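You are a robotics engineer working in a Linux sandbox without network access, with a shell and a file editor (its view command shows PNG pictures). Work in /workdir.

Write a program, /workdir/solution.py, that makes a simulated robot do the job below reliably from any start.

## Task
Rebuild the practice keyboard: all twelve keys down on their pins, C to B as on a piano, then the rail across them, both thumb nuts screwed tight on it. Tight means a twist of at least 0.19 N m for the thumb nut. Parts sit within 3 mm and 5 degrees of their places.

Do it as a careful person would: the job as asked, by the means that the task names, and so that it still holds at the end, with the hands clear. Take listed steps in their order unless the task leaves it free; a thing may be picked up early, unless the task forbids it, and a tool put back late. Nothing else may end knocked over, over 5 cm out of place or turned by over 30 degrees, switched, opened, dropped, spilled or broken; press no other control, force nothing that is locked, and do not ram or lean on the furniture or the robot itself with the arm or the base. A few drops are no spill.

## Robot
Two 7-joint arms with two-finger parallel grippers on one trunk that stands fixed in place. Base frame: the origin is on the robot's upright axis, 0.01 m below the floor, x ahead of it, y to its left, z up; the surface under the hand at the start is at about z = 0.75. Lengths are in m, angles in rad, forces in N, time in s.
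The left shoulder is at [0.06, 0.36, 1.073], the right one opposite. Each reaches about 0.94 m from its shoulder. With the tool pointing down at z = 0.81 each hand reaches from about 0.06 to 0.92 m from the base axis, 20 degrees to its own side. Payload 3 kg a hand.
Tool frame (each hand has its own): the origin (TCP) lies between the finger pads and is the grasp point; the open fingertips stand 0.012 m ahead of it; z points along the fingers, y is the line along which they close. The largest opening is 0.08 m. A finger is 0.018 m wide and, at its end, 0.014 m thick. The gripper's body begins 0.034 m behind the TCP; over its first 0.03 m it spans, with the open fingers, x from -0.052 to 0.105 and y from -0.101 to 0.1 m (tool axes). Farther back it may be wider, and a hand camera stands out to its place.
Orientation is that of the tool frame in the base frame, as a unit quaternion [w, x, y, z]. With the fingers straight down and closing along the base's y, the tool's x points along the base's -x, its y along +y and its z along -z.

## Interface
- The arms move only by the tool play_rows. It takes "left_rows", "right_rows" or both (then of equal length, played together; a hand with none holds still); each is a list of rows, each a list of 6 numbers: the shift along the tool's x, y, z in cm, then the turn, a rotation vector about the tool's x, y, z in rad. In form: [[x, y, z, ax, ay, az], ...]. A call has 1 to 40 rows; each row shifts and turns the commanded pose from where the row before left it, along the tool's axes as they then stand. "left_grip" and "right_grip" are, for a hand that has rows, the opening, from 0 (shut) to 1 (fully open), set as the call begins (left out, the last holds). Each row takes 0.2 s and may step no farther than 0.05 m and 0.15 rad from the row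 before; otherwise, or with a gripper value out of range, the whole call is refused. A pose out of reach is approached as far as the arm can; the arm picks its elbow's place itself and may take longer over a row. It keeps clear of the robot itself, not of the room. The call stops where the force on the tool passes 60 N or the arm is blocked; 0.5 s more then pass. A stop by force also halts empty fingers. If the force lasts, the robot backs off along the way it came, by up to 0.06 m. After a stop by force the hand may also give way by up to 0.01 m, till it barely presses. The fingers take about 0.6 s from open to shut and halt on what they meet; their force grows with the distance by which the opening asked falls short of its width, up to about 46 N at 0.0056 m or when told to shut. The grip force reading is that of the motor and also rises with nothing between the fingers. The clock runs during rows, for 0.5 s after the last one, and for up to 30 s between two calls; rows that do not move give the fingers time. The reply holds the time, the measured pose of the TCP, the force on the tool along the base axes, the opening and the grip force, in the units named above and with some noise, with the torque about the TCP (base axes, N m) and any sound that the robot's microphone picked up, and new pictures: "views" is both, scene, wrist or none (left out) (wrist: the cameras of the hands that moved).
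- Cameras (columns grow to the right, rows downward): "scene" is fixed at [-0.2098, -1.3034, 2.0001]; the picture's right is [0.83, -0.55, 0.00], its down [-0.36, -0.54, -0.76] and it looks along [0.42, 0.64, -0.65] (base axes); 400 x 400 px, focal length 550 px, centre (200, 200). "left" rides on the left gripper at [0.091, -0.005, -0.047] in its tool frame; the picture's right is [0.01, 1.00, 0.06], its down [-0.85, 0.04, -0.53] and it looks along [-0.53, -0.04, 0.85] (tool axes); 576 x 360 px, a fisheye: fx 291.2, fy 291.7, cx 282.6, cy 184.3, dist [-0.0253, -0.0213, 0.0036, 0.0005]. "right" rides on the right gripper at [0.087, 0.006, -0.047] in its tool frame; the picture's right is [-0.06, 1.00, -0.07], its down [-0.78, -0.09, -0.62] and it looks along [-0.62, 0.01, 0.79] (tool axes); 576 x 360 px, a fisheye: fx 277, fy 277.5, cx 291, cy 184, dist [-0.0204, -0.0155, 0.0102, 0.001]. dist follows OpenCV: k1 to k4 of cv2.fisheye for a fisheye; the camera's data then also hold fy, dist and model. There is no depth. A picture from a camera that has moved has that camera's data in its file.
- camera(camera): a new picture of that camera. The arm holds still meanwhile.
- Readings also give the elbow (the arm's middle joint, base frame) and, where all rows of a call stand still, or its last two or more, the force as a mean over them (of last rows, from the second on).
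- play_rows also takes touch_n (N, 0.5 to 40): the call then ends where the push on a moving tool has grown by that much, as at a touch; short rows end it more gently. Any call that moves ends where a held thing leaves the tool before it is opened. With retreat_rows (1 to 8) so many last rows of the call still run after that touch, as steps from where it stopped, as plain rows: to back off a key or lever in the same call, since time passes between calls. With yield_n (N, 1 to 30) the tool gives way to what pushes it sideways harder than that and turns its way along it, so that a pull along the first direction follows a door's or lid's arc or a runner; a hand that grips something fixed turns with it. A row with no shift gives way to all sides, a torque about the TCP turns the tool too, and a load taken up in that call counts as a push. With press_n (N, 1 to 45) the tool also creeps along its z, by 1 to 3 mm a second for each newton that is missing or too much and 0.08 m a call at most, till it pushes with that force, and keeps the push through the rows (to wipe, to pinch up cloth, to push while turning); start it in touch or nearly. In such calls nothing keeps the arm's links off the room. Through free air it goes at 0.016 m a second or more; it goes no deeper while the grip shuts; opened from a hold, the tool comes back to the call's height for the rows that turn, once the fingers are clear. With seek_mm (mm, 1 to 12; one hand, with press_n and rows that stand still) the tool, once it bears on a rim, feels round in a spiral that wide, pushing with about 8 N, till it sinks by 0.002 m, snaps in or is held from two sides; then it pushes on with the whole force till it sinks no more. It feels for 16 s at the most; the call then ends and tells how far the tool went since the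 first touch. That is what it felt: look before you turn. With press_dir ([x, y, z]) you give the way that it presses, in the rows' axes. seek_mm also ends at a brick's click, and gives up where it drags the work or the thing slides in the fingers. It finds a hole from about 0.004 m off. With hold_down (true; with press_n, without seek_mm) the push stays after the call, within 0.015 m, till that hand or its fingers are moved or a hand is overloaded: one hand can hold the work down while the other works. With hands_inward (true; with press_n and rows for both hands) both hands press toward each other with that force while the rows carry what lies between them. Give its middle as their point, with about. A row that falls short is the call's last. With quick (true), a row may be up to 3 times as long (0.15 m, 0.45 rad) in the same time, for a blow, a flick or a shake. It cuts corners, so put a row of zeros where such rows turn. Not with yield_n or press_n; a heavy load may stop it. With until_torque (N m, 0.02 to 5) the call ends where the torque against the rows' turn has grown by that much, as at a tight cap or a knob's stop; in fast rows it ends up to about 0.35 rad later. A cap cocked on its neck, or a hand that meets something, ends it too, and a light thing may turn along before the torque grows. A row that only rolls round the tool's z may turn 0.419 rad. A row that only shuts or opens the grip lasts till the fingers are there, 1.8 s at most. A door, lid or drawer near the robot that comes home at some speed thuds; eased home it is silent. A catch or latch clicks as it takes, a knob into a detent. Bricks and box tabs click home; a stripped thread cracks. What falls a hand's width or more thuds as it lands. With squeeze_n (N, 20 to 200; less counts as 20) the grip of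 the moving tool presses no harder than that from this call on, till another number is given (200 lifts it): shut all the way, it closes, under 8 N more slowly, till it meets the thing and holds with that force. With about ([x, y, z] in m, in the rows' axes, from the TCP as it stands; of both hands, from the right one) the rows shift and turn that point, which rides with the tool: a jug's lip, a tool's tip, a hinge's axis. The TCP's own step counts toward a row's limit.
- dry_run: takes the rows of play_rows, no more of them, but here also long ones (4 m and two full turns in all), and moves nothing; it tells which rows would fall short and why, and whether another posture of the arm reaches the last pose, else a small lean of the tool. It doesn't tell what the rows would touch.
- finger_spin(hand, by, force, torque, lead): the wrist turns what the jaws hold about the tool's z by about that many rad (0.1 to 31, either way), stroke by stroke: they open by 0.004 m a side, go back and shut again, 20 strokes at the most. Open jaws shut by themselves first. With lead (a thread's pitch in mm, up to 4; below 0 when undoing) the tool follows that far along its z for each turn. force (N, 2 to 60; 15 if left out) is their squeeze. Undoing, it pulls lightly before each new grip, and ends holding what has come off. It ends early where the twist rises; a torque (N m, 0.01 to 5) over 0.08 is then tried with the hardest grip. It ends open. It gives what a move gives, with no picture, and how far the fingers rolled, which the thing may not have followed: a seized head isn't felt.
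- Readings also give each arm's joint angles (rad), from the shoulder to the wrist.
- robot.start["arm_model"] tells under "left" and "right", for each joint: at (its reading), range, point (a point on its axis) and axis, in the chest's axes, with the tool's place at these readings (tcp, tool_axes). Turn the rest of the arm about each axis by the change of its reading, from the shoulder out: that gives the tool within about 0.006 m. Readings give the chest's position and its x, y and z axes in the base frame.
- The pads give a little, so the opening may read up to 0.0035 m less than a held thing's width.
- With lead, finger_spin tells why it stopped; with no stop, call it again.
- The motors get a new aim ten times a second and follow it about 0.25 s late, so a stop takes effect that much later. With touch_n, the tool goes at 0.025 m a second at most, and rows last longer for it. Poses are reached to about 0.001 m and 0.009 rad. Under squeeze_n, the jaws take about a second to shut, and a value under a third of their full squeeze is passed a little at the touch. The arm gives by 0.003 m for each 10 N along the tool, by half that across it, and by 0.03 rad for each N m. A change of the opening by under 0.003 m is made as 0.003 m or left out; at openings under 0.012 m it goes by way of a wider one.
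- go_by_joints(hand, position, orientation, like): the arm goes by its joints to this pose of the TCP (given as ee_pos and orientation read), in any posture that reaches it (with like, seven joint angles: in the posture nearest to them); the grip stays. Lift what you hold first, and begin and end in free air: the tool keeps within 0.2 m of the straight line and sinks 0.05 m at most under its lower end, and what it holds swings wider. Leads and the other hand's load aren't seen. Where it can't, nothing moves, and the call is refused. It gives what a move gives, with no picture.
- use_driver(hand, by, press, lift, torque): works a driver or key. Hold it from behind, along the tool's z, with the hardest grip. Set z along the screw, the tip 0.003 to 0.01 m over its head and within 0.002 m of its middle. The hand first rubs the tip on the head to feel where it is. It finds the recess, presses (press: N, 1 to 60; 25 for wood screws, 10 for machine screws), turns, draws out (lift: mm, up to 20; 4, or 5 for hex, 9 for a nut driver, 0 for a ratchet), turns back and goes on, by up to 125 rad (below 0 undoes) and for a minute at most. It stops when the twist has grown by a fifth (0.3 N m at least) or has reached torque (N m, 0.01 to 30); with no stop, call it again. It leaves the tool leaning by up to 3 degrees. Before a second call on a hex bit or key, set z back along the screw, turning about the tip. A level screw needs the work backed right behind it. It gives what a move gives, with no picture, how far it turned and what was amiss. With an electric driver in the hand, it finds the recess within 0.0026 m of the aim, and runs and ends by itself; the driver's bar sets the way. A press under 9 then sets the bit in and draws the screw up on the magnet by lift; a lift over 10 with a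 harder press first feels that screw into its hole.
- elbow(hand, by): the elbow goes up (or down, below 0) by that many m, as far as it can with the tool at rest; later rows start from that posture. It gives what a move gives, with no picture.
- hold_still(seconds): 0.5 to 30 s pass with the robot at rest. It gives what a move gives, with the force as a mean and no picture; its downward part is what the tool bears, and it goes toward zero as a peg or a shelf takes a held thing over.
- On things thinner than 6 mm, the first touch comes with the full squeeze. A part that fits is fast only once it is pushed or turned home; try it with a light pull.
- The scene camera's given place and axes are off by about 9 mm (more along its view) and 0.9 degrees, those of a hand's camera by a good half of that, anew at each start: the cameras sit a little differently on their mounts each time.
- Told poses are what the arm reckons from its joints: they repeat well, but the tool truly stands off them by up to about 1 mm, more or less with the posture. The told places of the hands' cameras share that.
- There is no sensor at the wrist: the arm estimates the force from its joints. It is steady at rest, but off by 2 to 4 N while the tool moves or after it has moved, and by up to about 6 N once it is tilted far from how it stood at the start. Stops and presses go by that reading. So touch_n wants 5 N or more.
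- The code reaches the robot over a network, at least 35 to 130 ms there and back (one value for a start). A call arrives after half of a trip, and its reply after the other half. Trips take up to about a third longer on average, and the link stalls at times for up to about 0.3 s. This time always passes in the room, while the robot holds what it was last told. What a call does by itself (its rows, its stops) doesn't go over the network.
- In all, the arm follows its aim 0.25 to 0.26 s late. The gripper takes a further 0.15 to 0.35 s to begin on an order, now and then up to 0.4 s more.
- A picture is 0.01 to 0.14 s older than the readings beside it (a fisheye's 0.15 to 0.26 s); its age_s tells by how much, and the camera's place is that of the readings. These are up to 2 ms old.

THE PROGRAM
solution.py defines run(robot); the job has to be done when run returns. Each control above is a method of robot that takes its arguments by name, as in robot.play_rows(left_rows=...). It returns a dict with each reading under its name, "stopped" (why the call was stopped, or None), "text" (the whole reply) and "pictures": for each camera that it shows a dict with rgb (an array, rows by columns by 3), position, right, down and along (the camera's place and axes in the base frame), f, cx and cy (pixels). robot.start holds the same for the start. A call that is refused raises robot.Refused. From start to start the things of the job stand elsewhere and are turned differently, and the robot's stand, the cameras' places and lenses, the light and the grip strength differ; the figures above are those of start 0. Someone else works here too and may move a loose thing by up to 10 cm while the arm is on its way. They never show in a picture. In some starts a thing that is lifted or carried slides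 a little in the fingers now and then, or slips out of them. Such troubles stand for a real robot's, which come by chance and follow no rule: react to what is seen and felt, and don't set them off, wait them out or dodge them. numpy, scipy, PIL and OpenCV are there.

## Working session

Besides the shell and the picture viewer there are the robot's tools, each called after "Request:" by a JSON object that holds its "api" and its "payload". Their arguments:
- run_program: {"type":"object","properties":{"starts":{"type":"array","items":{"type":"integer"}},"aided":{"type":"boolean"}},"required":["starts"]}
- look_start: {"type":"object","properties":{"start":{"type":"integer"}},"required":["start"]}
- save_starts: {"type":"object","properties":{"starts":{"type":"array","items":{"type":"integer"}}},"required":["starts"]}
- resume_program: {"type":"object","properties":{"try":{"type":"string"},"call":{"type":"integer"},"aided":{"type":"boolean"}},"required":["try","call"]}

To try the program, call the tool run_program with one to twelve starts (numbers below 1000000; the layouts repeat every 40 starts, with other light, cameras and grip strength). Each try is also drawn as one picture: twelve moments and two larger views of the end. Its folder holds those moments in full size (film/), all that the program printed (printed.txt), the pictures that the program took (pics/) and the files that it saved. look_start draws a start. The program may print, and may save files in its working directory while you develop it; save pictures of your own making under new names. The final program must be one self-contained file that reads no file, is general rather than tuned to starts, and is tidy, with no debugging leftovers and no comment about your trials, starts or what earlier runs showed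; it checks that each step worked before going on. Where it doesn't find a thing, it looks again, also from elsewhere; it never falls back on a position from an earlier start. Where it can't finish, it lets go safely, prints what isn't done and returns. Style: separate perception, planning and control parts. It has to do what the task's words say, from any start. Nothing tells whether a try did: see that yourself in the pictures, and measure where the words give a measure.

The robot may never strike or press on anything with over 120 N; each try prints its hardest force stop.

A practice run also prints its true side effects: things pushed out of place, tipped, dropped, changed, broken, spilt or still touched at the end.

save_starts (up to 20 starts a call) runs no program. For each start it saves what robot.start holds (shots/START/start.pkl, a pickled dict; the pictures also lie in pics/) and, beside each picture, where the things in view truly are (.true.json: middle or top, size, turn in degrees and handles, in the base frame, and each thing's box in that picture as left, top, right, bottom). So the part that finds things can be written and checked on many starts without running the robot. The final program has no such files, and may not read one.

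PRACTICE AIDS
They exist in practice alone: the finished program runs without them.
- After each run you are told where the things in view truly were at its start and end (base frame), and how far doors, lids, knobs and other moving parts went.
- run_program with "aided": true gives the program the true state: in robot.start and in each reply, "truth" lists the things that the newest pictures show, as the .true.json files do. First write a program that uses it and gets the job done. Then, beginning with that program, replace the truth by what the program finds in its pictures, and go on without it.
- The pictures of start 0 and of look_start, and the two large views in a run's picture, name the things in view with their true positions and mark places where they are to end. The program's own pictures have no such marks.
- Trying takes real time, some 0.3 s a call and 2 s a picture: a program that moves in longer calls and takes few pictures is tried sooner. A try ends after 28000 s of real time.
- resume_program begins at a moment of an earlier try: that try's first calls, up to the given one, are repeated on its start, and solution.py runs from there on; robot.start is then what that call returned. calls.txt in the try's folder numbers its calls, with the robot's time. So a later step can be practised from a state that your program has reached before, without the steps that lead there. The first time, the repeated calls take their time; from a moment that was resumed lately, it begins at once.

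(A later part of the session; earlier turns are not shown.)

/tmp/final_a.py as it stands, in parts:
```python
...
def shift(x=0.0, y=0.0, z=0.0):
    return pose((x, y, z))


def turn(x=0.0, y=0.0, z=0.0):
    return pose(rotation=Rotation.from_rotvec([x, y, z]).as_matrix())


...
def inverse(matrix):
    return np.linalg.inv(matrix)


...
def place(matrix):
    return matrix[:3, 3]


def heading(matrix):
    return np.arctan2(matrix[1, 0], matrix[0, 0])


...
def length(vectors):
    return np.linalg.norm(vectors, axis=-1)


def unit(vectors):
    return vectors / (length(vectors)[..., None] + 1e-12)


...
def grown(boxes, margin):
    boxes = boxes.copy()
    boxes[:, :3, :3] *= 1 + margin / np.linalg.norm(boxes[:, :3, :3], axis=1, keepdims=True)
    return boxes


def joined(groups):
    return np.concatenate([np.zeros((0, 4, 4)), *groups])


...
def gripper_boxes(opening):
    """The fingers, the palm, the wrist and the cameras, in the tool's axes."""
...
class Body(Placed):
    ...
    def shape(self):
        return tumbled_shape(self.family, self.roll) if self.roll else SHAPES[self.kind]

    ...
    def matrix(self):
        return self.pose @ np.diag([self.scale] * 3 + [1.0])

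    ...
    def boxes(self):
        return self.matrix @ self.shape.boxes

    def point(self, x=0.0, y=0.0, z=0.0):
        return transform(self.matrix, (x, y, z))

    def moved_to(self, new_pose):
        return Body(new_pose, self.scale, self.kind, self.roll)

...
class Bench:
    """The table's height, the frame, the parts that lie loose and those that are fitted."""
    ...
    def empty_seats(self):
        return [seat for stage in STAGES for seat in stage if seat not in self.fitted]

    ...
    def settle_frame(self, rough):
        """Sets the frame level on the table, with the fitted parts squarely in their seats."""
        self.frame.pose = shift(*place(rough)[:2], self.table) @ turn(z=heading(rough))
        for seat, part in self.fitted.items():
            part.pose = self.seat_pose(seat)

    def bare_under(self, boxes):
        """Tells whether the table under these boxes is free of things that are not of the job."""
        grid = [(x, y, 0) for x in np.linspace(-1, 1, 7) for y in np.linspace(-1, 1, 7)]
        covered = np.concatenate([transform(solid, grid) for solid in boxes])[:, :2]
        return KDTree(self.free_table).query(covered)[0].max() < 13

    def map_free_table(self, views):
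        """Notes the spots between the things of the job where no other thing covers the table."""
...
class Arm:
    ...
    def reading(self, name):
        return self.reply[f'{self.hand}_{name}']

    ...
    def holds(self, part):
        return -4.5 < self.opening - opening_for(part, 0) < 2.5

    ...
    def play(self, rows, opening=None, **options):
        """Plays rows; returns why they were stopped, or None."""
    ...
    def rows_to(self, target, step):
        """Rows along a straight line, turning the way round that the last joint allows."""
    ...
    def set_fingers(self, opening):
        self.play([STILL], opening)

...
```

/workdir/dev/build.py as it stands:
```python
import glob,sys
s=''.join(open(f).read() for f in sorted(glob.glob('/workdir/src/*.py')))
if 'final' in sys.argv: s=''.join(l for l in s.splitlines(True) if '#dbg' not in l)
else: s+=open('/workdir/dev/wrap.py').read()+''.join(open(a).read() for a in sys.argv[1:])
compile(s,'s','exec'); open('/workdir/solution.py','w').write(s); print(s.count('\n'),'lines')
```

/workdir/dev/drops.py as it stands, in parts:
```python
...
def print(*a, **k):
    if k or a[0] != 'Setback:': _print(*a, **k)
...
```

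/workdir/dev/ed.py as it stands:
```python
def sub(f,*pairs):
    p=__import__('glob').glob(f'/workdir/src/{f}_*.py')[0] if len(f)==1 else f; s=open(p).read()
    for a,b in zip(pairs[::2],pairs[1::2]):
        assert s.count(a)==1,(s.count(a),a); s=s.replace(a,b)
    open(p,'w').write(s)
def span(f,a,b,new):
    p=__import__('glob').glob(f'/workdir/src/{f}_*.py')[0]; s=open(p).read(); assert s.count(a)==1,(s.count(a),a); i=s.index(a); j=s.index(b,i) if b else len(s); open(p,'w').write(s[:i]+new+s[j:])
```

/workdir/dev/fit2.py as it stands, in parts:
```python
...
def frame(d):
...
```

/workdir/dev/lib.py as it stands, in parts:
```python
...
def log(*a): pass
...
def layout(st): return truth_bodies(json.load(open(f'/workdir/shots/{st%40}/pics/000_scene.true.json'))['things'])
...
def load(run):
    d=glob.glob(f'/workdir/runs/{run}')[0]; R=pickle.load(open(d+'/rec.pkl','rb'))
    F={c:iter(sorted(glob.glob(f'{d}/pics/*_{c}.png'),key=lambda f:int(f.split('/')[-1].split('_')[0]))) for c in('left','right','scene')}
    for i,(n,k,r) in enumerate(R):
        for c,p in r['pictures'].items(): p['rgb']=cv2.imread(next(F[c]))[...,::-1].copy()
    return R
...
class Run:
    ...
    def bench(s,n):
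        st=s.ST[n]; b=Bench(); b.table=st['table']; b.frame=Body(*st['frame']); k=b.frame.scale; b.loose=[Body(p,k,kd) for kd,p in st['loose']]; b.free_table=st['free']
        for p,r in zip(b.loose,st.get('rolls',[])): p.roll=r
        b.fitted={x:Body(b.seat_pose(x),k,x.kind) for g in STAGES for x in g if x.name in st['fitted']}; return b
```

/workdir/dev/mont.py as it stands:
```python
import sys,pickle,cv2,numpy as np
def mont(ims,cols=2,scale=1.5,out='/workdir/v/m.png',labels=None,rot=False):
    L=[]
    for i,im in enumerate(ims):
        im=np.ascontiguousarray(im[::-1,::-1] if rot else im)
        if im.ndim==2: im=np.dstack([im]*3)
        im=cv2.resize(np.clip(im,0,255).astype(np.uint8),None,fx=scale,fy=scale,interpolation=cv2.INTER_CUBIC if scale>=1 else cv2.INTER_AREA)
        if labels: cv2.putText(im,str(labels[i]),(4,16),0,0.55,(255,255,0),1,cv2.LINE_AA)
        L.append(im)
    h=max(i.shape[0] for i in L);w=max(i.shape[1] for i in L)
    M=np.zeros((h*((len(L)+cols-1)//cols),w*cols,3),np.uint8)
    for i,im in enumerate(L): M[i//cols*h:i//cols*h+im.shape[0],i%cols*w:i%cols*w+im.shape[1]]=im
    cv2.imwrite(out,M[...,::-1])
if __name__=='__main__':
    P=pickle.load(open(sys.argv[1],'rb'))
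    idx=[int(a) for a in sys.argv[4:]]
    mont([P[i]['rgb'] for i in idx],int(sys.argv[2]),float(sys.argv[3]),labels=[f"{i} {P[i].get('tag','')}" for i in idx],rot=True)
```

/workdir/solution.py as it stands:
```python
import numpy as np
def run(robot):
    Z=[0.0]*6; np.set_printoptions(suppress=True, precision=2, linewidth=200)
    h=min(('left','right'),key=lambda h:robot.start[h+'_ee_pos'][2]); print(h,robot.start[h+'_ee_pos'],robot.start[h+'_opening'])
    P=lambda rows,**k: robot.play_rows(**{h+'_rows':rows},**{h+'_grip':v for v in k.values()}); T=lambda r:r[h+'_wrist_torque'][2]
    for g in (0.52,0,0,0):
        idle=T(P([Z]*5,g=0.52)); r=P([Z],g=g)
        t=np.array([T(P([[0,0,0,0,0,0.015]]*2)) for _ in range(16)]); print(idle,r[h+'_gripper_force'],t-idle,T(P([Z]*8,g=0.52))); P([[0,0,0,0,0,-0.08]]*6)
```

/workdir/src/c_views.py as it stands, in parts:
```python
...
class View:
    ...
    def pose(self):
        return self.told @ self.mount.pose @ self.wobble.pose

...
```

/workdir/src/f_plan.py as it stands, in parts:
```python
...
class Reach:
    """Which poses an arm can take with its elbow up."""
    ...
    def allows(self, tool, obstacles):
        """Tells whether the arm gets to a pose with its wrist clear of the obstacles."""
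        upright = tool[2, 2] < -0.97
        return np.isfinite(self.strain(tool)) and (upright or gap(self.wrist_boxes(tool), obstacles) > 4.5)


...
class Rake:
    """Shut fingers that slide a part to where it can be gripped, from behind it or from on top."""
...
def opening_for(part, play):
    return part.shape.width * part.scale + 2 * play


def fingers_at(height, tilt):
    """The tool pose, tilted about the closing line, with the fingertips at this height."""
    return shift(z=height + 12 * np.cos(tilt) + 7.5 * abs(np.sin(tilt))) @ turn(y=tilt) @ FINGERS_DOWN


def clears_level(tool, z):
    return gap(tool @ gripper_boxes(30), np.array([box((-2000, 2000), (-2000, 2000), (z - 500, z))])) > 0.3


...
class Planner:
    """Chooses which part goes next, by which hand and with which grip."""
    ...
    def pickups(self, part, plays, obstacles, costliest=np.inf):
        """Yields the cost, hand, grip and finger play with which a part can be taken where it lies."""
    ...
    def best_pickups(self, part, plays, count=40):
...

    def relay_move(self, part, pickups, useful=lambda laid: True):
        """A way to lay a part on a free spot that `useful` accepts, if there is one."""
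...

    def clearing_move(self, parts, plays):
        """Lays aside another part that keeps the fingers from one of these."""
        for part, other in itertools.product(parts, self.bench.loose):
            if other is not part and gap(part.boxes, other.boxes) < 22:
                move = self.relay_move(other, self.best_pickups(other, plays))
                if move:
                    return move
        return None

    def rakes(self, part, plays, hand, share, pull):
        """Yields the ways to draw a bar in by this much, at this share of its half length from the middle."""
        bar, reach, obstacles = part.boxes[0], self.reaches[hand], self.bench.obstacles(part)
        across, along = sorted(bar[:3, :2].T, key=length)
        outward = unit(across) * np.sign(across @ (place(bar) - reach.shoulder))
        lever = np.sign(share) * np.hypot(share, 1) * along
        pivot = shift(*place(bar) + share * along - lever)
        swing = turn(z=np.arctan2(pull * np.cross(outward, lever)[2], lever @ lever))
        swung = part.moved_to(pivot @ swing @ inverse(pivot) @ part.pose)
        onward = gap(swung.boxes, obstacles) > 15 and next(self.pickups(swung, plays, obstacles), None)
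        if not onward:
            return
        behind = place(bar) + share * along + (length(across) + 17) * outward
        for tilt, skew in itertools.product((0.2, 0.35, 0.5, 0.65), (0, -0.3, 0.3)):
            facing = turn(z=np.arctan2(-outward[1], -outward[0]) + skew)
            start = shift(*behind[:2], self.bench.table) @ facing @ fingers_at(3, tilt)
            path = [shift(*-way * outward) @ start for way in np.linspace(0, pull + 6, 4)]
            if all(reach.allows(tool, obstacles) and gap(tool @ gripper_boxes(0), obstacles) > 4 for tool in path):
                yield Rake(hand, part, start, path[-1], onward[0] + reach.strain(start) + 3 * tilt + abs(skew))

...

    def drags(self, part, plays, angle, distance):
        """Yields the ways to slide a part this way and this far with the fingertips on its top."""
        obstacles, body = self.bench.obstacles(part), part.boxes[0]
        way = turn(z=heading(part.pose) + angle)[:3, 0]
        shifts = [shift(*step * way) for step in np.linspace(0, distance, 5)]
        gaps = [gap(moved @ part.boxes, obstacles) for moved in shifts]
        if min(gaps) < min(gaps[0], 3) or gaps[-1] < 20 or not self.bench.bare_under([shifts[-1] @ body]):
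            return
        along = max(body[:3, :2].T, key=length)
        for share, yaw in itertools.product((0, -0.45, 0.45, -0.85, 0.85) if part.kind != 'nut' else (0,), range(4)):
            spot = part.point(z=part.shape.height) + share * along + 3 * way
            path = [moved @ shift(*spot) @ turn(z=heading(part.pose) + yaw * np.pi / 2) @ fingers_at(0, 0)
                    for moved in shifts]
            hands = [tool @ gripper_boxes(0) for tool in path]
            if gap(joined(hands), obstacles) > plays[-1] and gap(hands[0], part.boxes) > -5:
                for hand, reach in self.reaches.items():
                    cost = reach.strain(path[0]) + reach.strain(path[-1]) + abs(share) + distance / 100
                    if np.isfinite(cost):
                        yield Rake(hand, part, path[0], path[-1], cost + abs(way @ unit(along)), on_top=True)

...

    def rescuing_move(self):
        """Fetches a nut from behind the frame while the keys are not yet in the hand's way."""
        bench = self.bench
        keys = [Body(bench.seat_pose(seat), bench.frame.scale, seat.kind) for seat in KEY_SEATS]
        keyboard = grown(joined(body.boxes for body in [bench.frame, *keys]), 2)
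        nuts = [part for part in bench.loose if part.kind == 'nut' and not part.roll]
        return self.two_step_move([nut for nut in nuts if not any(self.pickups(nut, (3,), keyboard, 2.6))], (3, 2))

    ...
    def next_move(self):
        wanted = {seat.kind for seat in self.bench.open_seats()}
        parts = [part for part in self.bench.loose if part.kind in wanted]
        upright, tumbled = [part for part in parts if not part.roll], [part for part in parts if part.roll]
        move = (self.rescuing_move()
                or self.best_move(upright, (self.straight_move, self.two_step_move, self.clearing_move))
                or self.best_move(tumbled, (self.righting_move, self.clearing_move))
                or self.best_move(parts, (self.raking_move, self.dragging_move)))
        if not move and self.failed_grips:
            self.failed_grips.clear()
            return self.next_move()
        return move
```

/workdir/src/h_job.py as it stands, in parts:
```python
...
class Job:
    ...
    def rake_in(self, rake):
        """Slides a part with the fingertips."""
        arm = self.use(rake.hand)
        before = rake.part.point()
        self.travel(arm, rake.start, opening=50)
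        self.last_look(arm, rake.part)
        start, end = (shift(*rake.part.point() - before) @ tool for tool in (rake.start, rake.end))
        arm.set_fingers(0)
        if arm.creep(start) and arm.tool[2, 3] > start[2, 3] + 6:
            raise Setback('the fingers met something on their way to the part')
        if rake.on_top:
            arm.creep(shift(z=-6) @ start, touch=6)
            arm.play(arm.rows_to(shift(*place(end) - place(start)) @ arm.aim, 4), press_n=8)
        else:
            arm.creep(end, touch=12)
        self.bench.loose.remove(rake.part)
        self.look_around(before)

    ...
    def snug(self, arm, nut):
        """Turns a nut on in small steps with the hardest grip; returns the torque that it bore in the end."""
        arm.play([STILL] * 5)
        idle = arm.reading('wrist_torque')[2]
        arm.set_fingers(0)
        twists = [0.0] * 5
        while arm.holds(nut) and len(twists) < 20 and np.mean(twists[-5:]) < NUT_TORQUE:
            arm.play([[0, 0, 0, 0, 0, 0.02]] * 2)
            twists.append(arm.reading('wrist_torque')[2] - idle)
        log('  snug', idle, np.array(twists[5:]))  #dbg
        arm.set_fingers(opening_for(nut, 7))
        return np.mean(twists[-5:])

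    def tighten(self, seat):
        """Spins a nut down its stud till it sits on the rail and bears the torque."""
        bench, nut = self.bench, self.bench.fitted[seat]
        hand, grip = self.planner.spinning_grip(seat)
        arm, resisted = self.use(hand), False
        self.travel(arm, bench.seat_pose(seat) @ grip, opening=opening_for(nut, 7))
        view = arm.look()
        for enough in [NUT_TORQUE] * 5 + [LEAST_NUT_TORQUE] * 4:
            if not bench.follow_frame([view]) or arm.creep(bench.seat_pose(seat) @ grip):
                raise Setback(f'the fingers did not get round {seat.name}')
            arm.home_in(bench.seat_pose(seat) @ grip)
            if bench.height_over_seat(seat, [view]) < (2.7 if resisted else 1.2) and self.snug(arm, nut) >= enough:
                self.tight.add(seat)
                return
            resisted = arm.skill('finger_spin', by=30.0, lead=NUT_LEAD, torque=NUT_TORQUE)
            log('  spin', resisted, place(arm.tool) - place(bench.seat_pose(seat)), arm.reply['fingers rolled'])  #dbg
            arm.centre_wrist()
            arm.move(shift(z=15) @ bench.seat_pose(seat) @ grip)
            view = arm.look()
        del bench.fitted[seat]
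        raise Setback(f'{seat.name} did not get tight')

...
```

```bash
cd /workdir && python - <<'EOF'
import sys; sys.path.insert(0,'dev')
from ed import *
span('h','        twists = [0.0] * 5\n','    def tighten','''        twists = [0.0] * 4
        while arm.holds(nut) and len(twists) < 26 and np.mean(twists[-4:]) < NUT_TORQUE:
            arm.play([[0, 0, 0, 0, 0, 0.015]] * 2)
            twists.append(arm.reading('wrist_torque')[2] - idle)
        log('  snug', idle, np.array(twists[4:]))  #dbg
        arm.set_fingers(opening_for(nut, 7))
        return np.convolve(twists, np.ones(4) / 4).max()

''')
sub('h',"returns the torque that it bore in the end.","returns the highest torque that it bore.",
'''            arm.play(arm.rows_to(shift(*place(end) - place(start)) @ arm.aim, 4), press_n=8)
''','''            arm.play(arm.rows_to(shift(*place(end) - place(start)) @ arm.aim, 4),
                     press_n=8, press_dir=(-arm.aim[2, :3]).tolist())
''')
span('f','    def drags(self','    def rescuing_move','''    def presses(self, part, play):
        """Yields the cost and the tool's pose for ways to set the shut fingertips on a part's top."""
        obstacles = self.bench.obstacles(part)
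        across, along = sorted(part.boxes[0][:3, :].T[:3] * (1, 1, 0), key=length)[1:]
        shares = (0, -0.3, 0.3, -0.6, 0.6, -0.88, 0.88) if part.kind != 'nut' else (0,)
        leans = ((0, 0), (0, -4), (0, 4), (-0.3, 0), (0.3, 0), (-0.5, 0), (0.5, 0))
        top = part.boxes[0][:3, 3] + part.point(z=part.shape.height / 2) - part.point()
        for share, quarter, (tilt, aside) in itertools.product(shares, range(4), leans):
            spot = shift(*top + share * along + aside * unit(across))
            tool = spot @ turn(z=heading(part.pose) + quarter * np.pi / 2) @ fingers_at(0, tilt)
            hand = tool @ gripper_boxes(0)
            if gap(hand, obstacles) > play and gap(hand, part.boxes) > -5 and clears_level(tool, self.bench.table + 4):
                yield abs(share) + 2 * abs(tilt) + abs(aside) / 10, tool

    def drags(self, part, presses):
        """Yields the ways to slide a part over bare table without pushing it into other things."""
        obstacles = self.bench.obstacles(part)
        for angle, distance in itertools.product(np.arange(16) * np.pi / 8, (35, 60, 100)):
            way = turn(z=heading(part.pose) + angle)[:3, 0]
            shifts = [shift(*step * way) for step in np.linspace(0, distance, 6)]
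            gaps = [gap(moved @ part.boxes, obstacles) for moved in shifts]
            if min(gaps) < min(gaps[0] - 1, 3) or not self.bench.bare_under(shifts[-1] @ part.boxes[:1]):
                continue
            clear = (press for press in presses
                     if gap(joined(moved @ press[1] @ gripper_boxes(0) for moved in shifts), obstacles) > 1.2)
            for (cost, tool), hand in itertools.product(itertools.islice(clear, 4), self.reaches):
                reach, ends = self.reaches[hand], (tool, shifts[-1] @ tool)
                if all(reach.allows(end, obstacles) for end in ends):
                    effort = sum(map(reach.strain, ends)) + distance / 100 - min(gaps[-1], 30) / 15
                    yield Rake(hand, part, *ends, cost + effort, on_top=True)

    def dragging_move(self, parts, plays):
        """Slides a part away from what leaves the fingers no room."""
        drags = []
        for part in parts:
            drags += self.drags(part, sorted(self.presses(part, plays[-1]), key=lambda press: press[0]))
        tried = set()
        for drag in sorted(drags, key=lambda drag: drag.cost):
            moved = drag.part.moved_to(drag.end @ inverse(drag.start) @ drag.part.pose)
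            spot = tuple(moved.point().round())
            if spot not in tried and any(self.pickups(moved, (5,), grown(self.bench.obstacles(drag.part), 2), 3)):
                return drag
            tried.add(spot)
        return None

''')
EOF
cat > dev/t3.py <<'EOF'
"""planner coverage for parts fallen beside the frame or other parts"""
exec(open('/workdir/dev/lib.py').read())
def case(seed):
    rng=np.random.default_rng(seed); st=seed%40 if seed else 35; start=pickle.load(open(f'shots/{st}/start.pkl','rb'))
    T=layout(st); b=Bench(); b.frame=T[0]; b.table=T[0].pose[2,3]; b.loose=T[1:]; b.map_free_table([]); s=b.frame.scale
    order=list(rng.permutation(12)+1)+[13,14,15]; n=rng.integers(15)
    if not seed: order.remove(4); order.insert(11,4); n=11
    for i in order[:n]:
        seat=next(x for x in b.empty_seats() if x.kind==T[i].kind); b.loose.remove(T[i]); b.fitted[seat]=T[i]
    b.settle_frame(b.frame.pose); k=T[order[n]]; side=-np.sign((inverse(b.frame.pose)@k.pose)[0,3])
    k.roll=0 if k.kind=='rail' or not seed else rng.choice([0,0,1.03,np.pi/2,np.pi] if k.kind=='nut' else [0,0,0,np.pi/2,-np.pi/2])
    for _ in range(200):
        yaw=rng.normal(0,.06)+np.pi*rng.integers(2)+(np.pi/2 if k.kind=='rail' else rng.uniform(0,7) if k.kind=='nut' else 0); y=rng.uniform(-60,70); g=rng.uniform(.3,12)
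        if not seed: yaw,y,g=0,-25,2
        k.pose=b.frame.pose@shift(-side*100,y)@turn(z=yaw)
        while gap(k.boxes,b.obstacles(k))<g: k.pose=shift(*-side*b.frame.pose[:3,0])@k.pose
        break
    return b,Planner(b,{h:Reach(start,h) for h in SIDES}),k
def sim(seed):
    b,P,k=case(seed); o=[]; t0=time.time(); P.rescuing_move=lambda:None; x=place(inverse(b.frame.pose)@k.pose)/b.frame.scale
    for _ in range(14):
        t1=time.time(); m=P.next_move()
        if not m: return f'\n{seed} STUCK {k.kind} r{k.roll:.1f} {x[:2].round()} left{len(b.loose)} {time.time()-t1:.0f}s\n'
        if isinstance(m,Rake):
            if m.part is k: return f"{seed}:{'drag' if m.on_top else 'rake'}{length(place(m.end)-place(m.start)):.0f}/t{np.arccos(min(1,-m.start[2,2])):.1f}/{time.time()-t1:.0f}s"
            b.loose.remove(m.part); continue
        if m.part is k: return '.'
        m.part.pose=m.goal
        if m.seat: b.loose.remove(m.part); b.fitted[m.seat]=m.part
    return f'{seed}:LOOP'
if __name__=='__main__':
    from multiprocessing import Pool
    for r in Pool(2).imap(sim,eval(sys.argv[1])): print(r,end=' ',flush=True)
EOF
time timeout 570 python dev/t3.py "range(70)"
```

```text
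0:drag35/t0.5/3s . . . . . . . . 9:drag60/t0.0/3s 10:drag35/t0.0/3s 11:drag35/t0.0/2s . . . 15:drag35/t0.0/1s . 17:drag35/t0.0/3s . 19:drag35/t0.0/3s 20:drag100/t0.0/3s . . 23:drag35/t0.0/3s . . 26:drag35/t0.0/3s . . . . . 32:drag35/t0.0/1s . . 
35 STUCK black r-1.6 [-138.  -37.] left4 3s
 . . 38:drag60/t0.0/4s . 40:drag35/t0.0/3s 41:drag100/t0.0/3s 42:drag60/t0.0/2s 43:drag35/t0.0/3s . 45:drag100/t0.0/3s 46:drag100/t0.0/2s . 48:drag35/t0.0/2s . . . . . . 55:drag35/t0.0/1s . . 58:drag35/t0.0/2s . . 61:drag35/t0.0/2s 62:drag35/t0.0/1s . 64:drag100/t0.0/3s 65:drag35/t0.0/3s 66:drag35/t0.0/1s . 68:drag35/t0.0/3s 69:drag35/t0.0/3s 
real	2m18.557s
user	4m30.810s
sys	0m0.345s
```

```bash
cd /workdir && python - <<'EOF'
import sys; sys.path.insert(0,'dev')
from ed import *
span('f','    def clearing_move','    def rakes','''    def clearing_move(self, parts, plays, within=22):
        """Lays aside another part that keeps the fingers from one of these."""
        for part, other in itertools.product(parts, self.bench.loose):
            if other is not part and gap(part.boxes, other.boxes) < within:
                move = self.relay_move(other, self.best_pickups(other, plays),
                                       lambda laid: gap(part.boxes, laid.boxes) > within + 2)
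                if move:
                    return move
        return None

''')
sub('f','''(self.raking_move, self.dragging_move)))
''','''(self.raking_move, self.dragging_move))
                or self.clearing_move(parts, (5, 3, 2), within=90))
''',"across, along = sorted(part.boxes[0][:3, :].T[:3] * (1, 1, 0), key=length)[1:]","_, across, along = sorted(part.boxes[0][:3, :3].T, key=lambda axis: length(axis[:2]))",
"top = part.boxes[0][:3, 3] + part.point(z=part.shape.height / 2) - part.point()","top = place(part.boxes[0]) + part.matrix[:3, 2] * part.shape.height / 2",
"        across, along = sorted(bar[:3, :2].T, key=length)\n","        _, across, along = sorted(bar[:3, :3].T, key=lambda axis: length(axis[:2]))\n")
EOF
time timeout 570 python dev/t3.py "[35,*range(70,200)]" | tr ' ' '\n' | grep -v '^\.$' | tr '\n' ' ' | sed -E 's/[0-9]+:drag[0-9]+\/t0.0\/[0-9]+s //g'; python dev/build.py
```

```text
70:drag35/t0.5/3s 92:drag35/t0.5/2s 127:drag100/t0.3/3s 130:drag60/t0.3/1s 134:drag35/t0.5/3s  141 STUCK black r0.0 [120.  -8.] left4 2s  157:drag35/t0.3/3s 176:drag35/t0.5/3s  195 STUCK black r0.0 [116. -11.] left4 3s  2207 lines
real	4m54.984s
user	9m37.952s
sys	0m0.348s
```

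Request:
{"api": "run_program", "payload": {"starts": [315], "aided": true}}

```text
start 315: the program ran to its end; ended at 1177 s after 570 calls; force stops 1, the hardest at 60 N; side effects: none; picture: runs/033_start315/film.png
truly, at the start (base frame, m): practice keyboard frame middle [0.566, -0.052, 0.787], turned -102.0 degrees; white c key middle [0.546, 0.291, 0.755], turned -95.0 degrees; black key middle [0.488, -0.178, 0.761], turned -102.0 degrees; white d key middle [0.533, -0.234, 0.755], turned -91.0 degrees; black key middle [0.541, 0.194, 0.761], turned -93.0 degrees; white e key middle [0.583, 0.241, 0.755], turned -93.0 degrees; white f key middle [0.556, 0.405, 0.755], turned -87.0 degrees; black key middle [0.592, 0.343, 0.761], turned -93.0 degrees; white g key middle [0.482, -0.387, 0.755], turned -89.0 degrees; black key middle [0.507, -0.519, 0.761], turned 55.0 degrees; white a key middle [0.498, -0.288, 0.755], turned -91.0 degrees; black key middle [0.555, -0.338, 0.761], turned -85.0 degrees; white b key middle [0.56, 0.469, 0.755], turned 100.0 degrees; key rail middle [0.513, 0.153, 0.754], turned -8.0 degrees; thumb nut middle [0.734, -0.248, 0.755], turned -66.0 degrees; thumb nut middle [0.718, -0.328, 0.755], turned 76.0 degrees
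truly, at the end (base frame, m): practice keyboard frame middle [0.565, -0.052, 0.787], turned -102.0 degrees; white c key middle [0.581, 0.022, 0.787], turned -102.0 degrees; black key middle [0.577, -0.122, 0.793], turned -102.0 degrees; white d key middle [0.577, -0.003, 0.787], turned -102.0 degrees; black key middle [0.583, -0.095, 0.793], turned -101.0 degrees; white e key middle [0.572, -0.028, 0.787], turned -102.0 degrees; white f key middle [0.567, -0.052, 0.787], turned -102.0 degrees; black key middle [0.602, 0.006, 0.793], turned -102.0 degrees; white g key middle [0.561, -0.077, 0.787], turned -102.0 degrees; black key middle [0.598, -0.023, 0.793], turned -102.0 degrees; white a key middle [0.556, -0.101, 0.787], turned -102.0 degrees; black key middle [0.587, -0.065, 0.793], turned -102.0 degrees; white b key middle [0.551, -0.126, 0.787], turned -102.0 degrees; key rail middle [0.561, -0.051, 0.807], turned -102.0 degrees; thumb nut middle [0.582, 0.049, 0.823], turned -11.0 degrees; thumb nut middle [0.541, -0.152, 0.823], turned 92.0 degrees
Setback: the part is not under the hand
Setback: stopped in row 5 (left hand): the held thing left the tool
Setback: stopped in row 5 (left hand): the held thing left the tool
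The keyboard is rebuilt.
```

```bash
cd /workdir && python dev/summ.py 033 | head -60; grep -n -i "rake\|stopped\|drag\|setback" runs/033_start315/log.txt | head -60; ls runs/033_start315 | head -30
```

```text
033_start315 h 0.1..1.1 s0.74 held0.47 243:! is not under the hand 284:!ld thing left the tool 307:!ld thing left the tool 395:down-rail[28.7,-0.2,29.6] 398:down-rail[28.5,-0.2,29.6] 398:PECK 401:down-rail[27.6,-0.2,29.6] 401:PECK 404:down-rail[28.4,-0.2,29.6] 404:PECK 406:PECK 461:snug4[0.21,0.41,0.3,0.31] 484:PECK 490:PECK 496:PECK 502:PECK 548:snug22[0.05,-0.16,-0.05,-0.21,-0.1] 567:snug11[-0.06,0.15,0.27,0.39,0.33]
126:243  415 SETBACK the part is not under the hand
146:284  484     > play_rows ['heard: thud', 'stopped in row 5 (left hand): the held thing left the tool; the commanded pose is now the measured one']
147:284  484 SETBACK stopped in row 5 (left hand): the held thing left the tool
155:307  517     > play_rows ['heard: thud', 'stopped in row 5 (left hand): the held thing left the tool; the commanded pose is now the measured one']
156:307  517 SETBACK stopped in row 5 (left hand): the held thing left the tool
201:395  663     > play_rows ["stopped in row 3 (left hand): the force on the tool changed by as much as was asked; the commanded pose now lies on the row's line, as far along as the tool got"]
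204:398  666     > play_rows ["stopped in row 3 (left hand): the force on the tool changed by as much as was asked; the commanded pose now lies on the row's line, as far along as the tool got"]
207:401  668     > play_rows ["stopped in row 3 (left hand): the force on the tool changed by as much as was asked; the commanded pose now lies on the row's line, as far along as the tool got"]
210:404  671     > play_rows ['stopped in row 3 (left hand): the force on the tool passed its limit at 60 N (the readings are from after the stop); the commanded pose is now the measured one']
224:430  708     > play_rows ["stopped in row 4 (right hand): the force on the tool changed by as much as was asked; the commanded pose now lies on the row's line, as far along as the tool got"]
235:449  878     > finger_spin ['stopped: the twist at the wrist rose to the torque asked for']
248:478  917     > play_rows ["stopped in row 3 (right hand): the force on the tool changed by as much as was asked; the commanded pose now lies on the row's line, as far along as the tool got"]
251:484  922     > play_rows ["stopped in row 3 (right hand): the force on the tool changed by as much as was asked; the commanded pose now lies on the row's line, as far along as the tool got"]
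254:490  927     > play_rows ["stopped in row 3 (right hand): the force on the tool changed by as much as was asked; the commanded pose now lies on the row's line, as far along as the tool got"]
257:496  932     > play_rows ["stopped in row 3 (right hand): the force on the tool changed by as much as was asked; the commanded pose now lies on the row's line, as far along as the tool got"]
260:502  938     > play_rows ["stopped in row 4 (right hand): the force on the tool changed by as much as was asked; the commanded pose now lies on the row's line, as far along as the tool got"]
276:550 1151     > finger_spin ['stopped: the twist at the wrist rose to the torque asked for']
calls.txt
film
film.png
log.txt
ov.pkl
pics
printed.txt
rec.pkl
solution.py
```

```bash
cd /workdir && wc -l src/*.py && cat src/h_job.py
```

```text
   126 src/a_geometry.py
   271 src/b_shapes.py
   221 src/c_views.py
   277 src/d_detect.py
   237 src/e_bench.py
   463 src/f_plan.py
   132 src/g_control.py
   443 src/h_job.py
  2170 total
# ======================================================================================
# Control: the job
# ======================================================================================

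REST_HEIGHT = 290.0
NUT_LEAD = 1.0
NUT_TORQUE, LEAST_NUT_TORQUE = 0.28, 0.22
MOST_STEPS = 70
MOST_SETBACKS_IN_A_ROW = 7


def nearer_hand(point):
    return 'left' if point[1] > 0 else 'right'


@dataclass
class Held:
    """A part in a hand, with its pose in the tool's axes and the pose that it was taken from."""
    arm: Arm
    part: Body
    in_tool: np.ndarray
    origin: np.ndarray

    def tool_for(self, part_pose):
        return part_pose @ inverse(self.in_tool)

    def carried(self):
        return self.part.moved_to(self.arm.tool @ self.in_tool)


class Job:
    """Looks, plans and moves, one part at a time, and checks each step."""

    def __init__(self, robot):
        self.refusal = robot.Refused
        self.arms = {hand: Arm(robot, hand) for hand in SIDES}
        self.bench = Bench()
        self.planner = Planner(self.bench, {hand: arm.reach for hand, arm in self.arms.items()})
        self.parked = set()
        self.tight = set()
        self.held = None
        self.work_spot = None
        self.setbacks = 0
        self.searches = 0

    # ---- getting about

    def rise(self, arm):
        """Lifts a hand straight up to the height at which it clears everything."""
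        height = self.bench.table + TRAVEL_HEIGHT
        if arm.aim[2, 3] < height - 3:
            arm.move(at_height(arm.aim, height), step=14)

    def mind_posture(self, arm, sag=0.5):
        """Keeps an arm's elbow up and its shoulder the usual way round."""
        if arm.twisted:
            here = arm.aim
            arm.move(arm.within_reach(at_height(here, self.bench.table + REST_HEIGHT)))
            log('UNTWIST', arm.reading('joint angles'))  #dbg
            arm.untwist()
            log('  ->', arm.reading('joint angles'))  #dbg
            arm.move(here)
        arm.raise_elbow(sag)

    def park(self, arm):
        if arm.hand not in self.parked:
            self.rise(arm)
            self.mind_posture(arm)
            arm.move(shift(560, 590 * SIDES[arm.hand], self.bench.table + REST_HEIGHT) @ FINGERS_DOWN)
            self.mind_posture(arm)
            self.parked.add(arm.hand)

    def use(self, hand):
        """Gives one arm the bench, with the other out of its way."""
        self.park(self.arms[other_hand(hand)])
        self.parked.discard(hand)
        self.rise(self.arms[hand])
        self.mind_posture(self.arms[hand])
        return self.arms[hand]

    def travel(self, arm, tool, **options):
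        self.rise(arm)
        arm.move(at_height(tool, self.bench.table + TRAVEL_HEIGHT), **options)
        self.mind_posture(arm, max(0.5 - length(yaw_and_lean(tool)[1]), 0.15))

    # ---- looking

    def look_at(self, point, distance, yaw, slant, hand=None):
        arm = self.use(hand or nearer_hand(point))
        tool = arm.viewpoint(point, distance, yaw, slant)
        arm.move(at_height(tool, max(tool[2, 3], self.bench.table + TRAVEL_HEIGHT)),
                 opening=None if self.held else FULL_OPENING)
        return arm.look()

    def survey_views(self, hand, rounds):
        """Pictures of this hand's half of the table, from other places in each round."""
        views = []
        for column, y in enumerate(np.array([560, 330, 100]) + 50 * (rounds % 2)):
            for x, slant in [(450, 0.0), (620, 0.15), (790, 0.4)][::(-1) ** (column + 1)]:
                point = (x - 40 * (rounds % 2), y * SIDES[hand], self.bench.table)
                views.append(self.look_at(point, 330 - 25 * (rounds % 3), 0.4 * ((rounds + 1) % 3 - 1), slant, hand))
        return views

    def frame_views(self, hand, felts):
        """Close pictures of the frame with the hand turned and tilted in many ways."""
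        views = []
        for yaw, slant, distance in ((0.9, 0.5, 170), (0, 0.0, 200), (0, 0.55, 170), (-1.1, 0.4, 170),
                                     (-2.1, 0.1, 200), (-3.0, 0.5, 170)):
            reach = self.arms[hand].reach
            yaw = reach.azimuth(felts.pose) + yaw * SIDES[hand]
            views.append(self.look_at(felts.point(z=25), distance, yaw, slant, hand))
        return views

    def get_bearings(self, rounds):
        """Finds the frame, tunes the cameras on it and finds the parts."""
        views = [view for hand in SIDES for view in self.survey_views(hand, rounds)]
        felts = next(filter(None, (detect_frame(view, self.bench.table) for view in reversed(views))), None)
        if not felts:
            raise Setback('the frame was not found')
        close = [view for hand in reversed(SIDES) for view in self.frame_views(hand, felts)]
        if not self.bench.calibrate(felts, views + close):
            raise Setback('the pictures of the frame do not agree')
        self.bench.likeness = portrait(close[1], felts)
        self.bench.find_parts(views)
        self.bench.map_free_table(views)

    def overview(self, hand, first_slant=0.45):
        """Looks at the frame across the keys and finds it, also if it was moved."""
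        bench = self.bench
        for distance, yaw, slant in ((240, -1.5 * SIDES[hand], first_slant), (330, 0.4, 0.2), (290, -0.4, 0.2)):
            view = self.look_at(bench.frame.point(0, -10, 46), distance, yaw, slant, hand)
            if bench.refind_frame(view, self.held and self.held.carried()):
                bench.likeness = bench.likeness if self.held else portrait(view, bench.frame)
                return view
        raise Setback('the frame was not recognised')

    def take_stock(self, views, thorough):
        """Brings the bench up to date, with close looks at nuts that turn up: they may lie on any side."""
        bench, trusted = self.bench, list(self.bench.loose)
        bench.review(views, thorough)
        for spot in bench.nut_suspects(views, trusted):
            if 'nut' in bench.missing():
                bench.find_nut(spot, [self.look_at(spot, 170, yaw, 0.45) for yaw in (-1.0, 0, 1.0)])

    def look_around(self, point):
        """Looks for missing parts near a point."""
        spot = np.append(point[:2], self.bench.table)
        self.take_stock([self.look_at(spot + (x, y, 0), 310, yaw, 0.25, nearer_hand(spot))
                         for x, y, yaw in ((-50, 70, 0.3), (60, 0, 0), (-50, -70, -0.3))], thorough=True)

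    def search(self):
        """Looks over the whole table for missing parts."""
        self.searches += 1
        for hand in SIDES:
            if self.bench.missing():
                self.take_stock(self.survey_views(hand, self.searches), thorough=self.setbacks > 0)

    def read_keys(self):
        """Takes closer looks at white keys till their letters are beyond doubt."""
        for yaw in (0.0, 0.5, -0.5):
            for key in self.bench.name_keys():
                self.bench.read_letters([self.look_at(key.point(0, LETTER_Y, KEY_TOP), 185, yaw, 0.3)])
        self.bench.name_keys()

    # ---- handling

    def failed_grip(self, move, why):
        self.planner.failed_grips.append(move.part.pose @ move.grip)
        return Setback(why)

    def last_look(self, arm, part):
        if self.bench.confirm(part, [arm.look()]) is False:
            self.bench.loose.remove(part)
            raise Setback('the part is not under the hand')

    def rake_in(self, rake):
        """Slides a part with the fingertips."""
        arm = self.use(rake.hand)
        before = rake.part.point()
        self.travel(arm, rake.start, opening=50)
        self.last_look(arm, rake.part)
        start, end = (shift(*rake.part.point() - before) @ tool for tool in (rake.start, rake.end))
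        arm.set_fingers(0)
        if arm.creep(start) and arm.tool[2, 3] > start[2, 3] + 6:
            raise Setback('the fingers met something on their way to the part')
        if rake.on_top:
            arm.creep(shift(z=-6) @ start, touch=6)
            arm.play(arm.rows_to(shift(*place(end) - place(start)) @ arm.aim, 4),
                     press_n=8, press_dir=(-arm.aim[2, :3]).tolist())
        else:
            arm.creep(end, touch=12)
        self.bench.loose.remove(rake.part)
        self.look_around(before)

    def pick_up(self, move):
        """Takes a part after a last look at it; returns the move as it stands after that look."""
        arm, part = self.use(move.hand), move.part
        self.travel(arm, part.pose @ move.grip, opening=50)
        self.bench.follow_loose([arm.look()])
        move = self.planner.refined(move) if part in self.bench.loose else None
        if not move:
            raise Setback('things do not lie as they did')
        self.travel(arm, part.pose @ move.grip, opening=opening_for(part, move.play))
        if arm.creep(shift(z=28) @ part.pose @ move.grip):
            raise self.failed_grip(move, 'the hand met something above the part')
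        self.last_look(arm, part)
        tool = part.pose @ move.grip
        arm.home_in(shift(z=28) @ tool, 0.5 if move.play < 3 else 0.9)
        if arm.creep(tool) and arm.tool[2, 3] > tool[2, 3] + 2:
            raise self.failed_grip(move, 'the hand met something beside the part')
        arm.set_fingers(0)
        if not arm.holds(part):
            arm.set_fingers(max(arm.opening + 4, opening_for(part, move.play)))
            raise self.failed_grip(move, 'the fingers did not close on the part')
        x, _, z = place(inverse(arm.tool) @ tool)
        self.bench.loose.remove(part)
        self.held = Held(arm, part, shift(x, 0, z) @ inverse(move.grip), part.pose)
        self.rise(arm)
        return move

    def let_go(self, play):
        held, self.held = self.held, None
        held.arm.set_fingers(opening_for(held.part, play))

    def lay_down(self, goal):
        arm, part = self.use(self.held.arm.hand), self.held.part
        self.travel(arm, self.held.tool_for(goal))
        arm.creep(shift(z=16) @ self.held.tool_for(goal))
        arm.creep(self.held.tool_for(goal), touch=6)
        self.let_go(5)
        part.pose = goal
        self.bench.loose.append(part)
        self.rise(arm)

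    def hand_over(self, move):
        """Passes the held key to the other hand in the air."""
        giver, taker, onward = self.held.arm, self.arms[move.onward.hand], move.onward
        self.work_spot = place(move.goal)
        giver.move(at_height(giver.aim, move.goal[2, 3]))
        giver.move(self.held.tool_for(move.goal))
        taken = self.held.carried().as_if(onward.part) @ onward.grip
        self.parked.discard(taker.hand)
        taker.move(shift(y=160 * SIDES[taker.hand]) @ taken @ shift(z=-70), opening=HANDOVER_OPENING)
        taker.move(taken @ shift(z=-70))
        if not taker.creep(taken):
            taker.set_fingers(0)
        if taker.holds(onward.part):
            self.held = Held(taker, onward.part, inverse(onward.grip), onward.goal)
        empty = self.arms[other_hand(self.held.arm.hand)]
        empty.set_fingers(HANDOVER_OPENING)
        empty.move(empty.aim @ shift(z=-70), step=14)
        empty.move(shift(y=160 * SIDES[empty.hand]) @ empty.aim)
        if empty is taker:
            raise self.failed_grip(move, 'the other hand did not get hold of the key')

    def turn_over(self, move):
        """Lays the held, tumbled part down anew and sees how it lies then."""
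        if move.onward:
            self.hand_over(move)
            move = move.onward
        self.lay_down(move.goal)
        self.bench.loose.remove(move.part)
        self.look_around(place(move.goal))

    def put_back(self):
        """Frees the hand: lays its part where it came from or, failing that, on whatever lies right below."""
        held = self.held
        if not held:
            return
        self.work_spot = held.carried().point()
        if not held.arm.holds(held.part):
            self.held = None
        elif self.setbacks < 4:
            self.lay_down(held.origin)
            self.work_spot = place(held.origin)
        else:
            held.arm.creep(held.tool_for(at_height(held.carried().pose, self.bench.table)), touch=6)
            self.let_go(5)

    def line_up(self, on_frame, height):
        """Holds the part this high over its seat and sees where both truly are; returns the seat's pose."""
        held, bench, arm = self.held, self.bench, self.held.arm
        for _ in range(2):
            if arm.creep(shift(z=height) @ held.tool_for(bench.frame.pose @ on_frame)):
                arm.move(shift(z=8) @ arm.aim)
            view, part = arm.look(), held.carried()
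            if not arm.holds(part) or not locate_held(view, part):
                raise Setback('the part does not sit in the fingers as it did')
            held.in_tool = inverse(arm.tool) @ part.pose
            if bench.follow_frame([view], part):
                return bench.frame.pose @ on_frame
            self.overview(arm.hand)
            self.travel(arm, held.tool_for(bench.frame.pose @ on_frame))
        raise Setback('the frame is not under the part')

    def feel_for_pegs(self, seated, tips, release):
        """Lowers the held part; where it lands on the pegs' tips, lifts it and tries again close by."""
        arm, part = self.held.arm, self.held.part
        tries, depth = {'nut': (12, 3.5), 'rail': (6, 8)}.get(part.kind, (4, 10))
        for k in range(tries):
            target = shift(*transform(turn(z=2.4 * k), (0.62 * np.sqrt(k), 0, 0))) @ seated
            arm.creep(shift(z=tips + 2.5) @ target)
            arm.home_in(shift(z=tips + 2.5) @ target)
            arm.creep(shift(z=release) @ target, touch=7)
            log('  down', round(arm.tool[2, 3] - seated[2, 3], 1), 'of', round(release, 1), 'tips', round(tips, 1), place(inverse(seated) @ arm.tool)[:2], 'PECK' * (k > 0))  #dbg
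            if not arm.holds(part):
                raise Setback('the part slipped out of the fingers')
            if arm.tool[2, 3] < seated[2, 3] + tips - depth:
                return True
        return False

    def thread_on(self, move):
        """Brings the held part onto its pins or studs and lets go of it."""
        held, seat, part = self.held, move.seat, move.part
        on_frame = inverse(self.bench.frame.pose) @ move.goal
        tips = (seat.peg_tip - seat.position[2]) * part.scale
        self.travel(held.arm, held.tool_for(move.goal))
        for _ in range(3):
            move.goal = self.line_up(on_frame, tips + 14)
            release = self.planner.release_height(part, inverse(held.in_tool), move.goal, seat)
            release = seat.highest_release * part.scale if release is None else release
            if self.feel_for_pegs(held.tool_for(move.goal), tips, release):
                self.let_go(3)
                self.bench.fitted[seat] = part
                return
        raise self.failed_grip(move, f'{seat.name} would not go on')

    def resting_height(self, move, slant):
        views = [self.use(move.hand).look(), self.overview(move.hand, slant)]
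        return self.bench.height_over_seat(move.seat, views)

    def check_seat(self, move):
        """Sees that a part went all the way down; if that is in doubt, presses on it and looks again."""
        self.work_spot = place(move.goal)
        if self.resting_height(move, 0.45) < move.seat.highest_rest - 1.3:
            return
        arm = self.use(move.hand)
        log('  PRESS')  #dbg
        self.travel(arm, move.goal @ move.grip, opening=0)
        arm.creep(shift(z=8) @ move.goal @ move.grip, touch=7)
        if self.resting_height(move, 0.3) > move.seat.highest_rest:
            del self.bench.fitted[move.seat]
            raise Setback(f'{move.seat.name} is not down in its place')

    def snug(self, arm, nut):
        """Turns a nut on in small steps with the hardest grip; returns the highest torque that it bore."""
        arm.play([STILL] * 5)
        idle = arm.reading('wrist_torque')[2]
        arm.set_fingers(0)
        twists = [0.0] * 4
        while arm.holds(nut) and len(twists) < 26 and np.mean(twists[-4:]) < NUT_TORQUE:
            arm.play([[0, 0, 0, 0, 0, 0.015]] * 2)
            twists.append(arm.reading('wrist_torque')[2] - idle)
        log('  snug', idle, np.array(twists[4:]))  #dbg
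        arm.set_fingers(opening_for(nut, 7))
        return np.convolve(twists, np.ones(4) / 4).max()

    def tighten(self, seat):
        """Spins a nut down its stud till it sits on the rail and bears the torque."""
        bench, nut = self.bench, self.bench.fitted[seat]
        hand, grip = self.planner.spinning_grip(seat)
        arm, resisted = self.use(hand), False
        self.travel(arm, bench.seat_pose(seat) @ grip, opening=opening_for(nut, 7))
        view = arm.look()
        for enough in [NUT_TORQUE] * 5 + [LEAST_NUT_TORQUE] * 4:
            if not bench.follow_frame([view]) or arm.creep(bench.seat_pose(seat) @ grip):
                raise Setback(f'the fingers did not get round {seat.name}')
            arm.home_in(bench.seat_pose(seat) @ grip)
            if bench.height_over_seat(seat, [view]) < (2.7 if resisted else 1.2) and self.snug(arm, nut) >= enough:
                self.tight.add(seat)
                return
            resisted = arm.skill('finger_spin', by=30.0, lead=NUT_LEAD, torque=NUT_TORQUE)
            log('  spin', resisted, place(arm.tool) - place(bench.seat_pose(seat)), arm.reply['fingers rolled'])  #dbg
            arm.centre_wrist()
            arm.move(shift(z=15) @ bench.seat_pose(seat) @ grip)
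            view = arm.look()
        del bench.fitted[seat]
        raise Setback(f'{seat.name} did not get tight')

    # ---- the whole job

    def step(self):
        """Does the next thing that is needed; after a setback, it first sees how things stand."""
        bench = self.bench
        if not bench.surveyed:
            self.get_bearings(self.setbacks)
        elif self.setbacks:
            self.put_back()
            spot = bench.frame.point() if self.work_spot is None else self.work_spot
            self.overview(nearer_hand(spot))
            self.look_around(spot)
        if self.slack_nuts():
            self.tighten(self.slack_nuts()[0])
            return
        if bench.missing() and (self.setbacks or not self.searches):
            self.search()
        self.read_keys()
        move = self.planner.next_move()
        if not move:
            raise Setback(f'not found: {", ".join(bench.missing())}' if bench.missing() else 'no part can be taken')
        self.work_spot = move.part.point()
        if isinstance(move, Rake):
            log('RAKE', move.hand, move.part.kind, place(move.start), place(move.end))  #dbg
            self.rake_in(move)
            return
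        log('MOVE', move.hand, move.part.kind, move.seat and move.seat.name, place(move.grip), np.r_[yaw_and_lean(move.grip)], move.play, round(move.cost, 1), 'TURN' * bool(move.part.roll))  #dbg
        move = self.pick_up(move)
        if move.seat:
            self.thread_on(move)
            self.check_seat(move)
        elif move.part.roll:
            self.turn_over(move)
        else:
            self.lay_down(move.goal)

    def attempt(self, action, *arguments):
        try:
            action(*arguments)
            self.setbacks = 0
        except (Setback, self.refusal, ValueError, cv2.error) as trouble:
            print('Setback:', trouble)
            log('SETBACK', trouble)  #dbg
            self.setbacks += 1

    def slack_nuts(self):
        return [seat for seat in NUT_SEATS if seat in self.bench.fitted and seat not in self.tight]

    def undone(self):
        return ([f'{seat.name} is not on' for seat in self.bench.empty_seats()]
                + [f'{seat.name} is not tight' for seat in self.slack_nuts()])

    def run(self):
        for _ in range(MOST_STEPS):
            if self.undone() and self.setbacks < MOST_SETBACKS_IN_A_ROW:
                self.attempt(self.step)
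        self.attempt(self.put_back)
        for arm in self.arms.values():
            self.attempt(self.park, arm)
        print('Not done: ' + '; '.join(self.undone()) if self.undone() else 'The keyboard is rebuilt.')


def run(robot):
    Job(robot).run()
```

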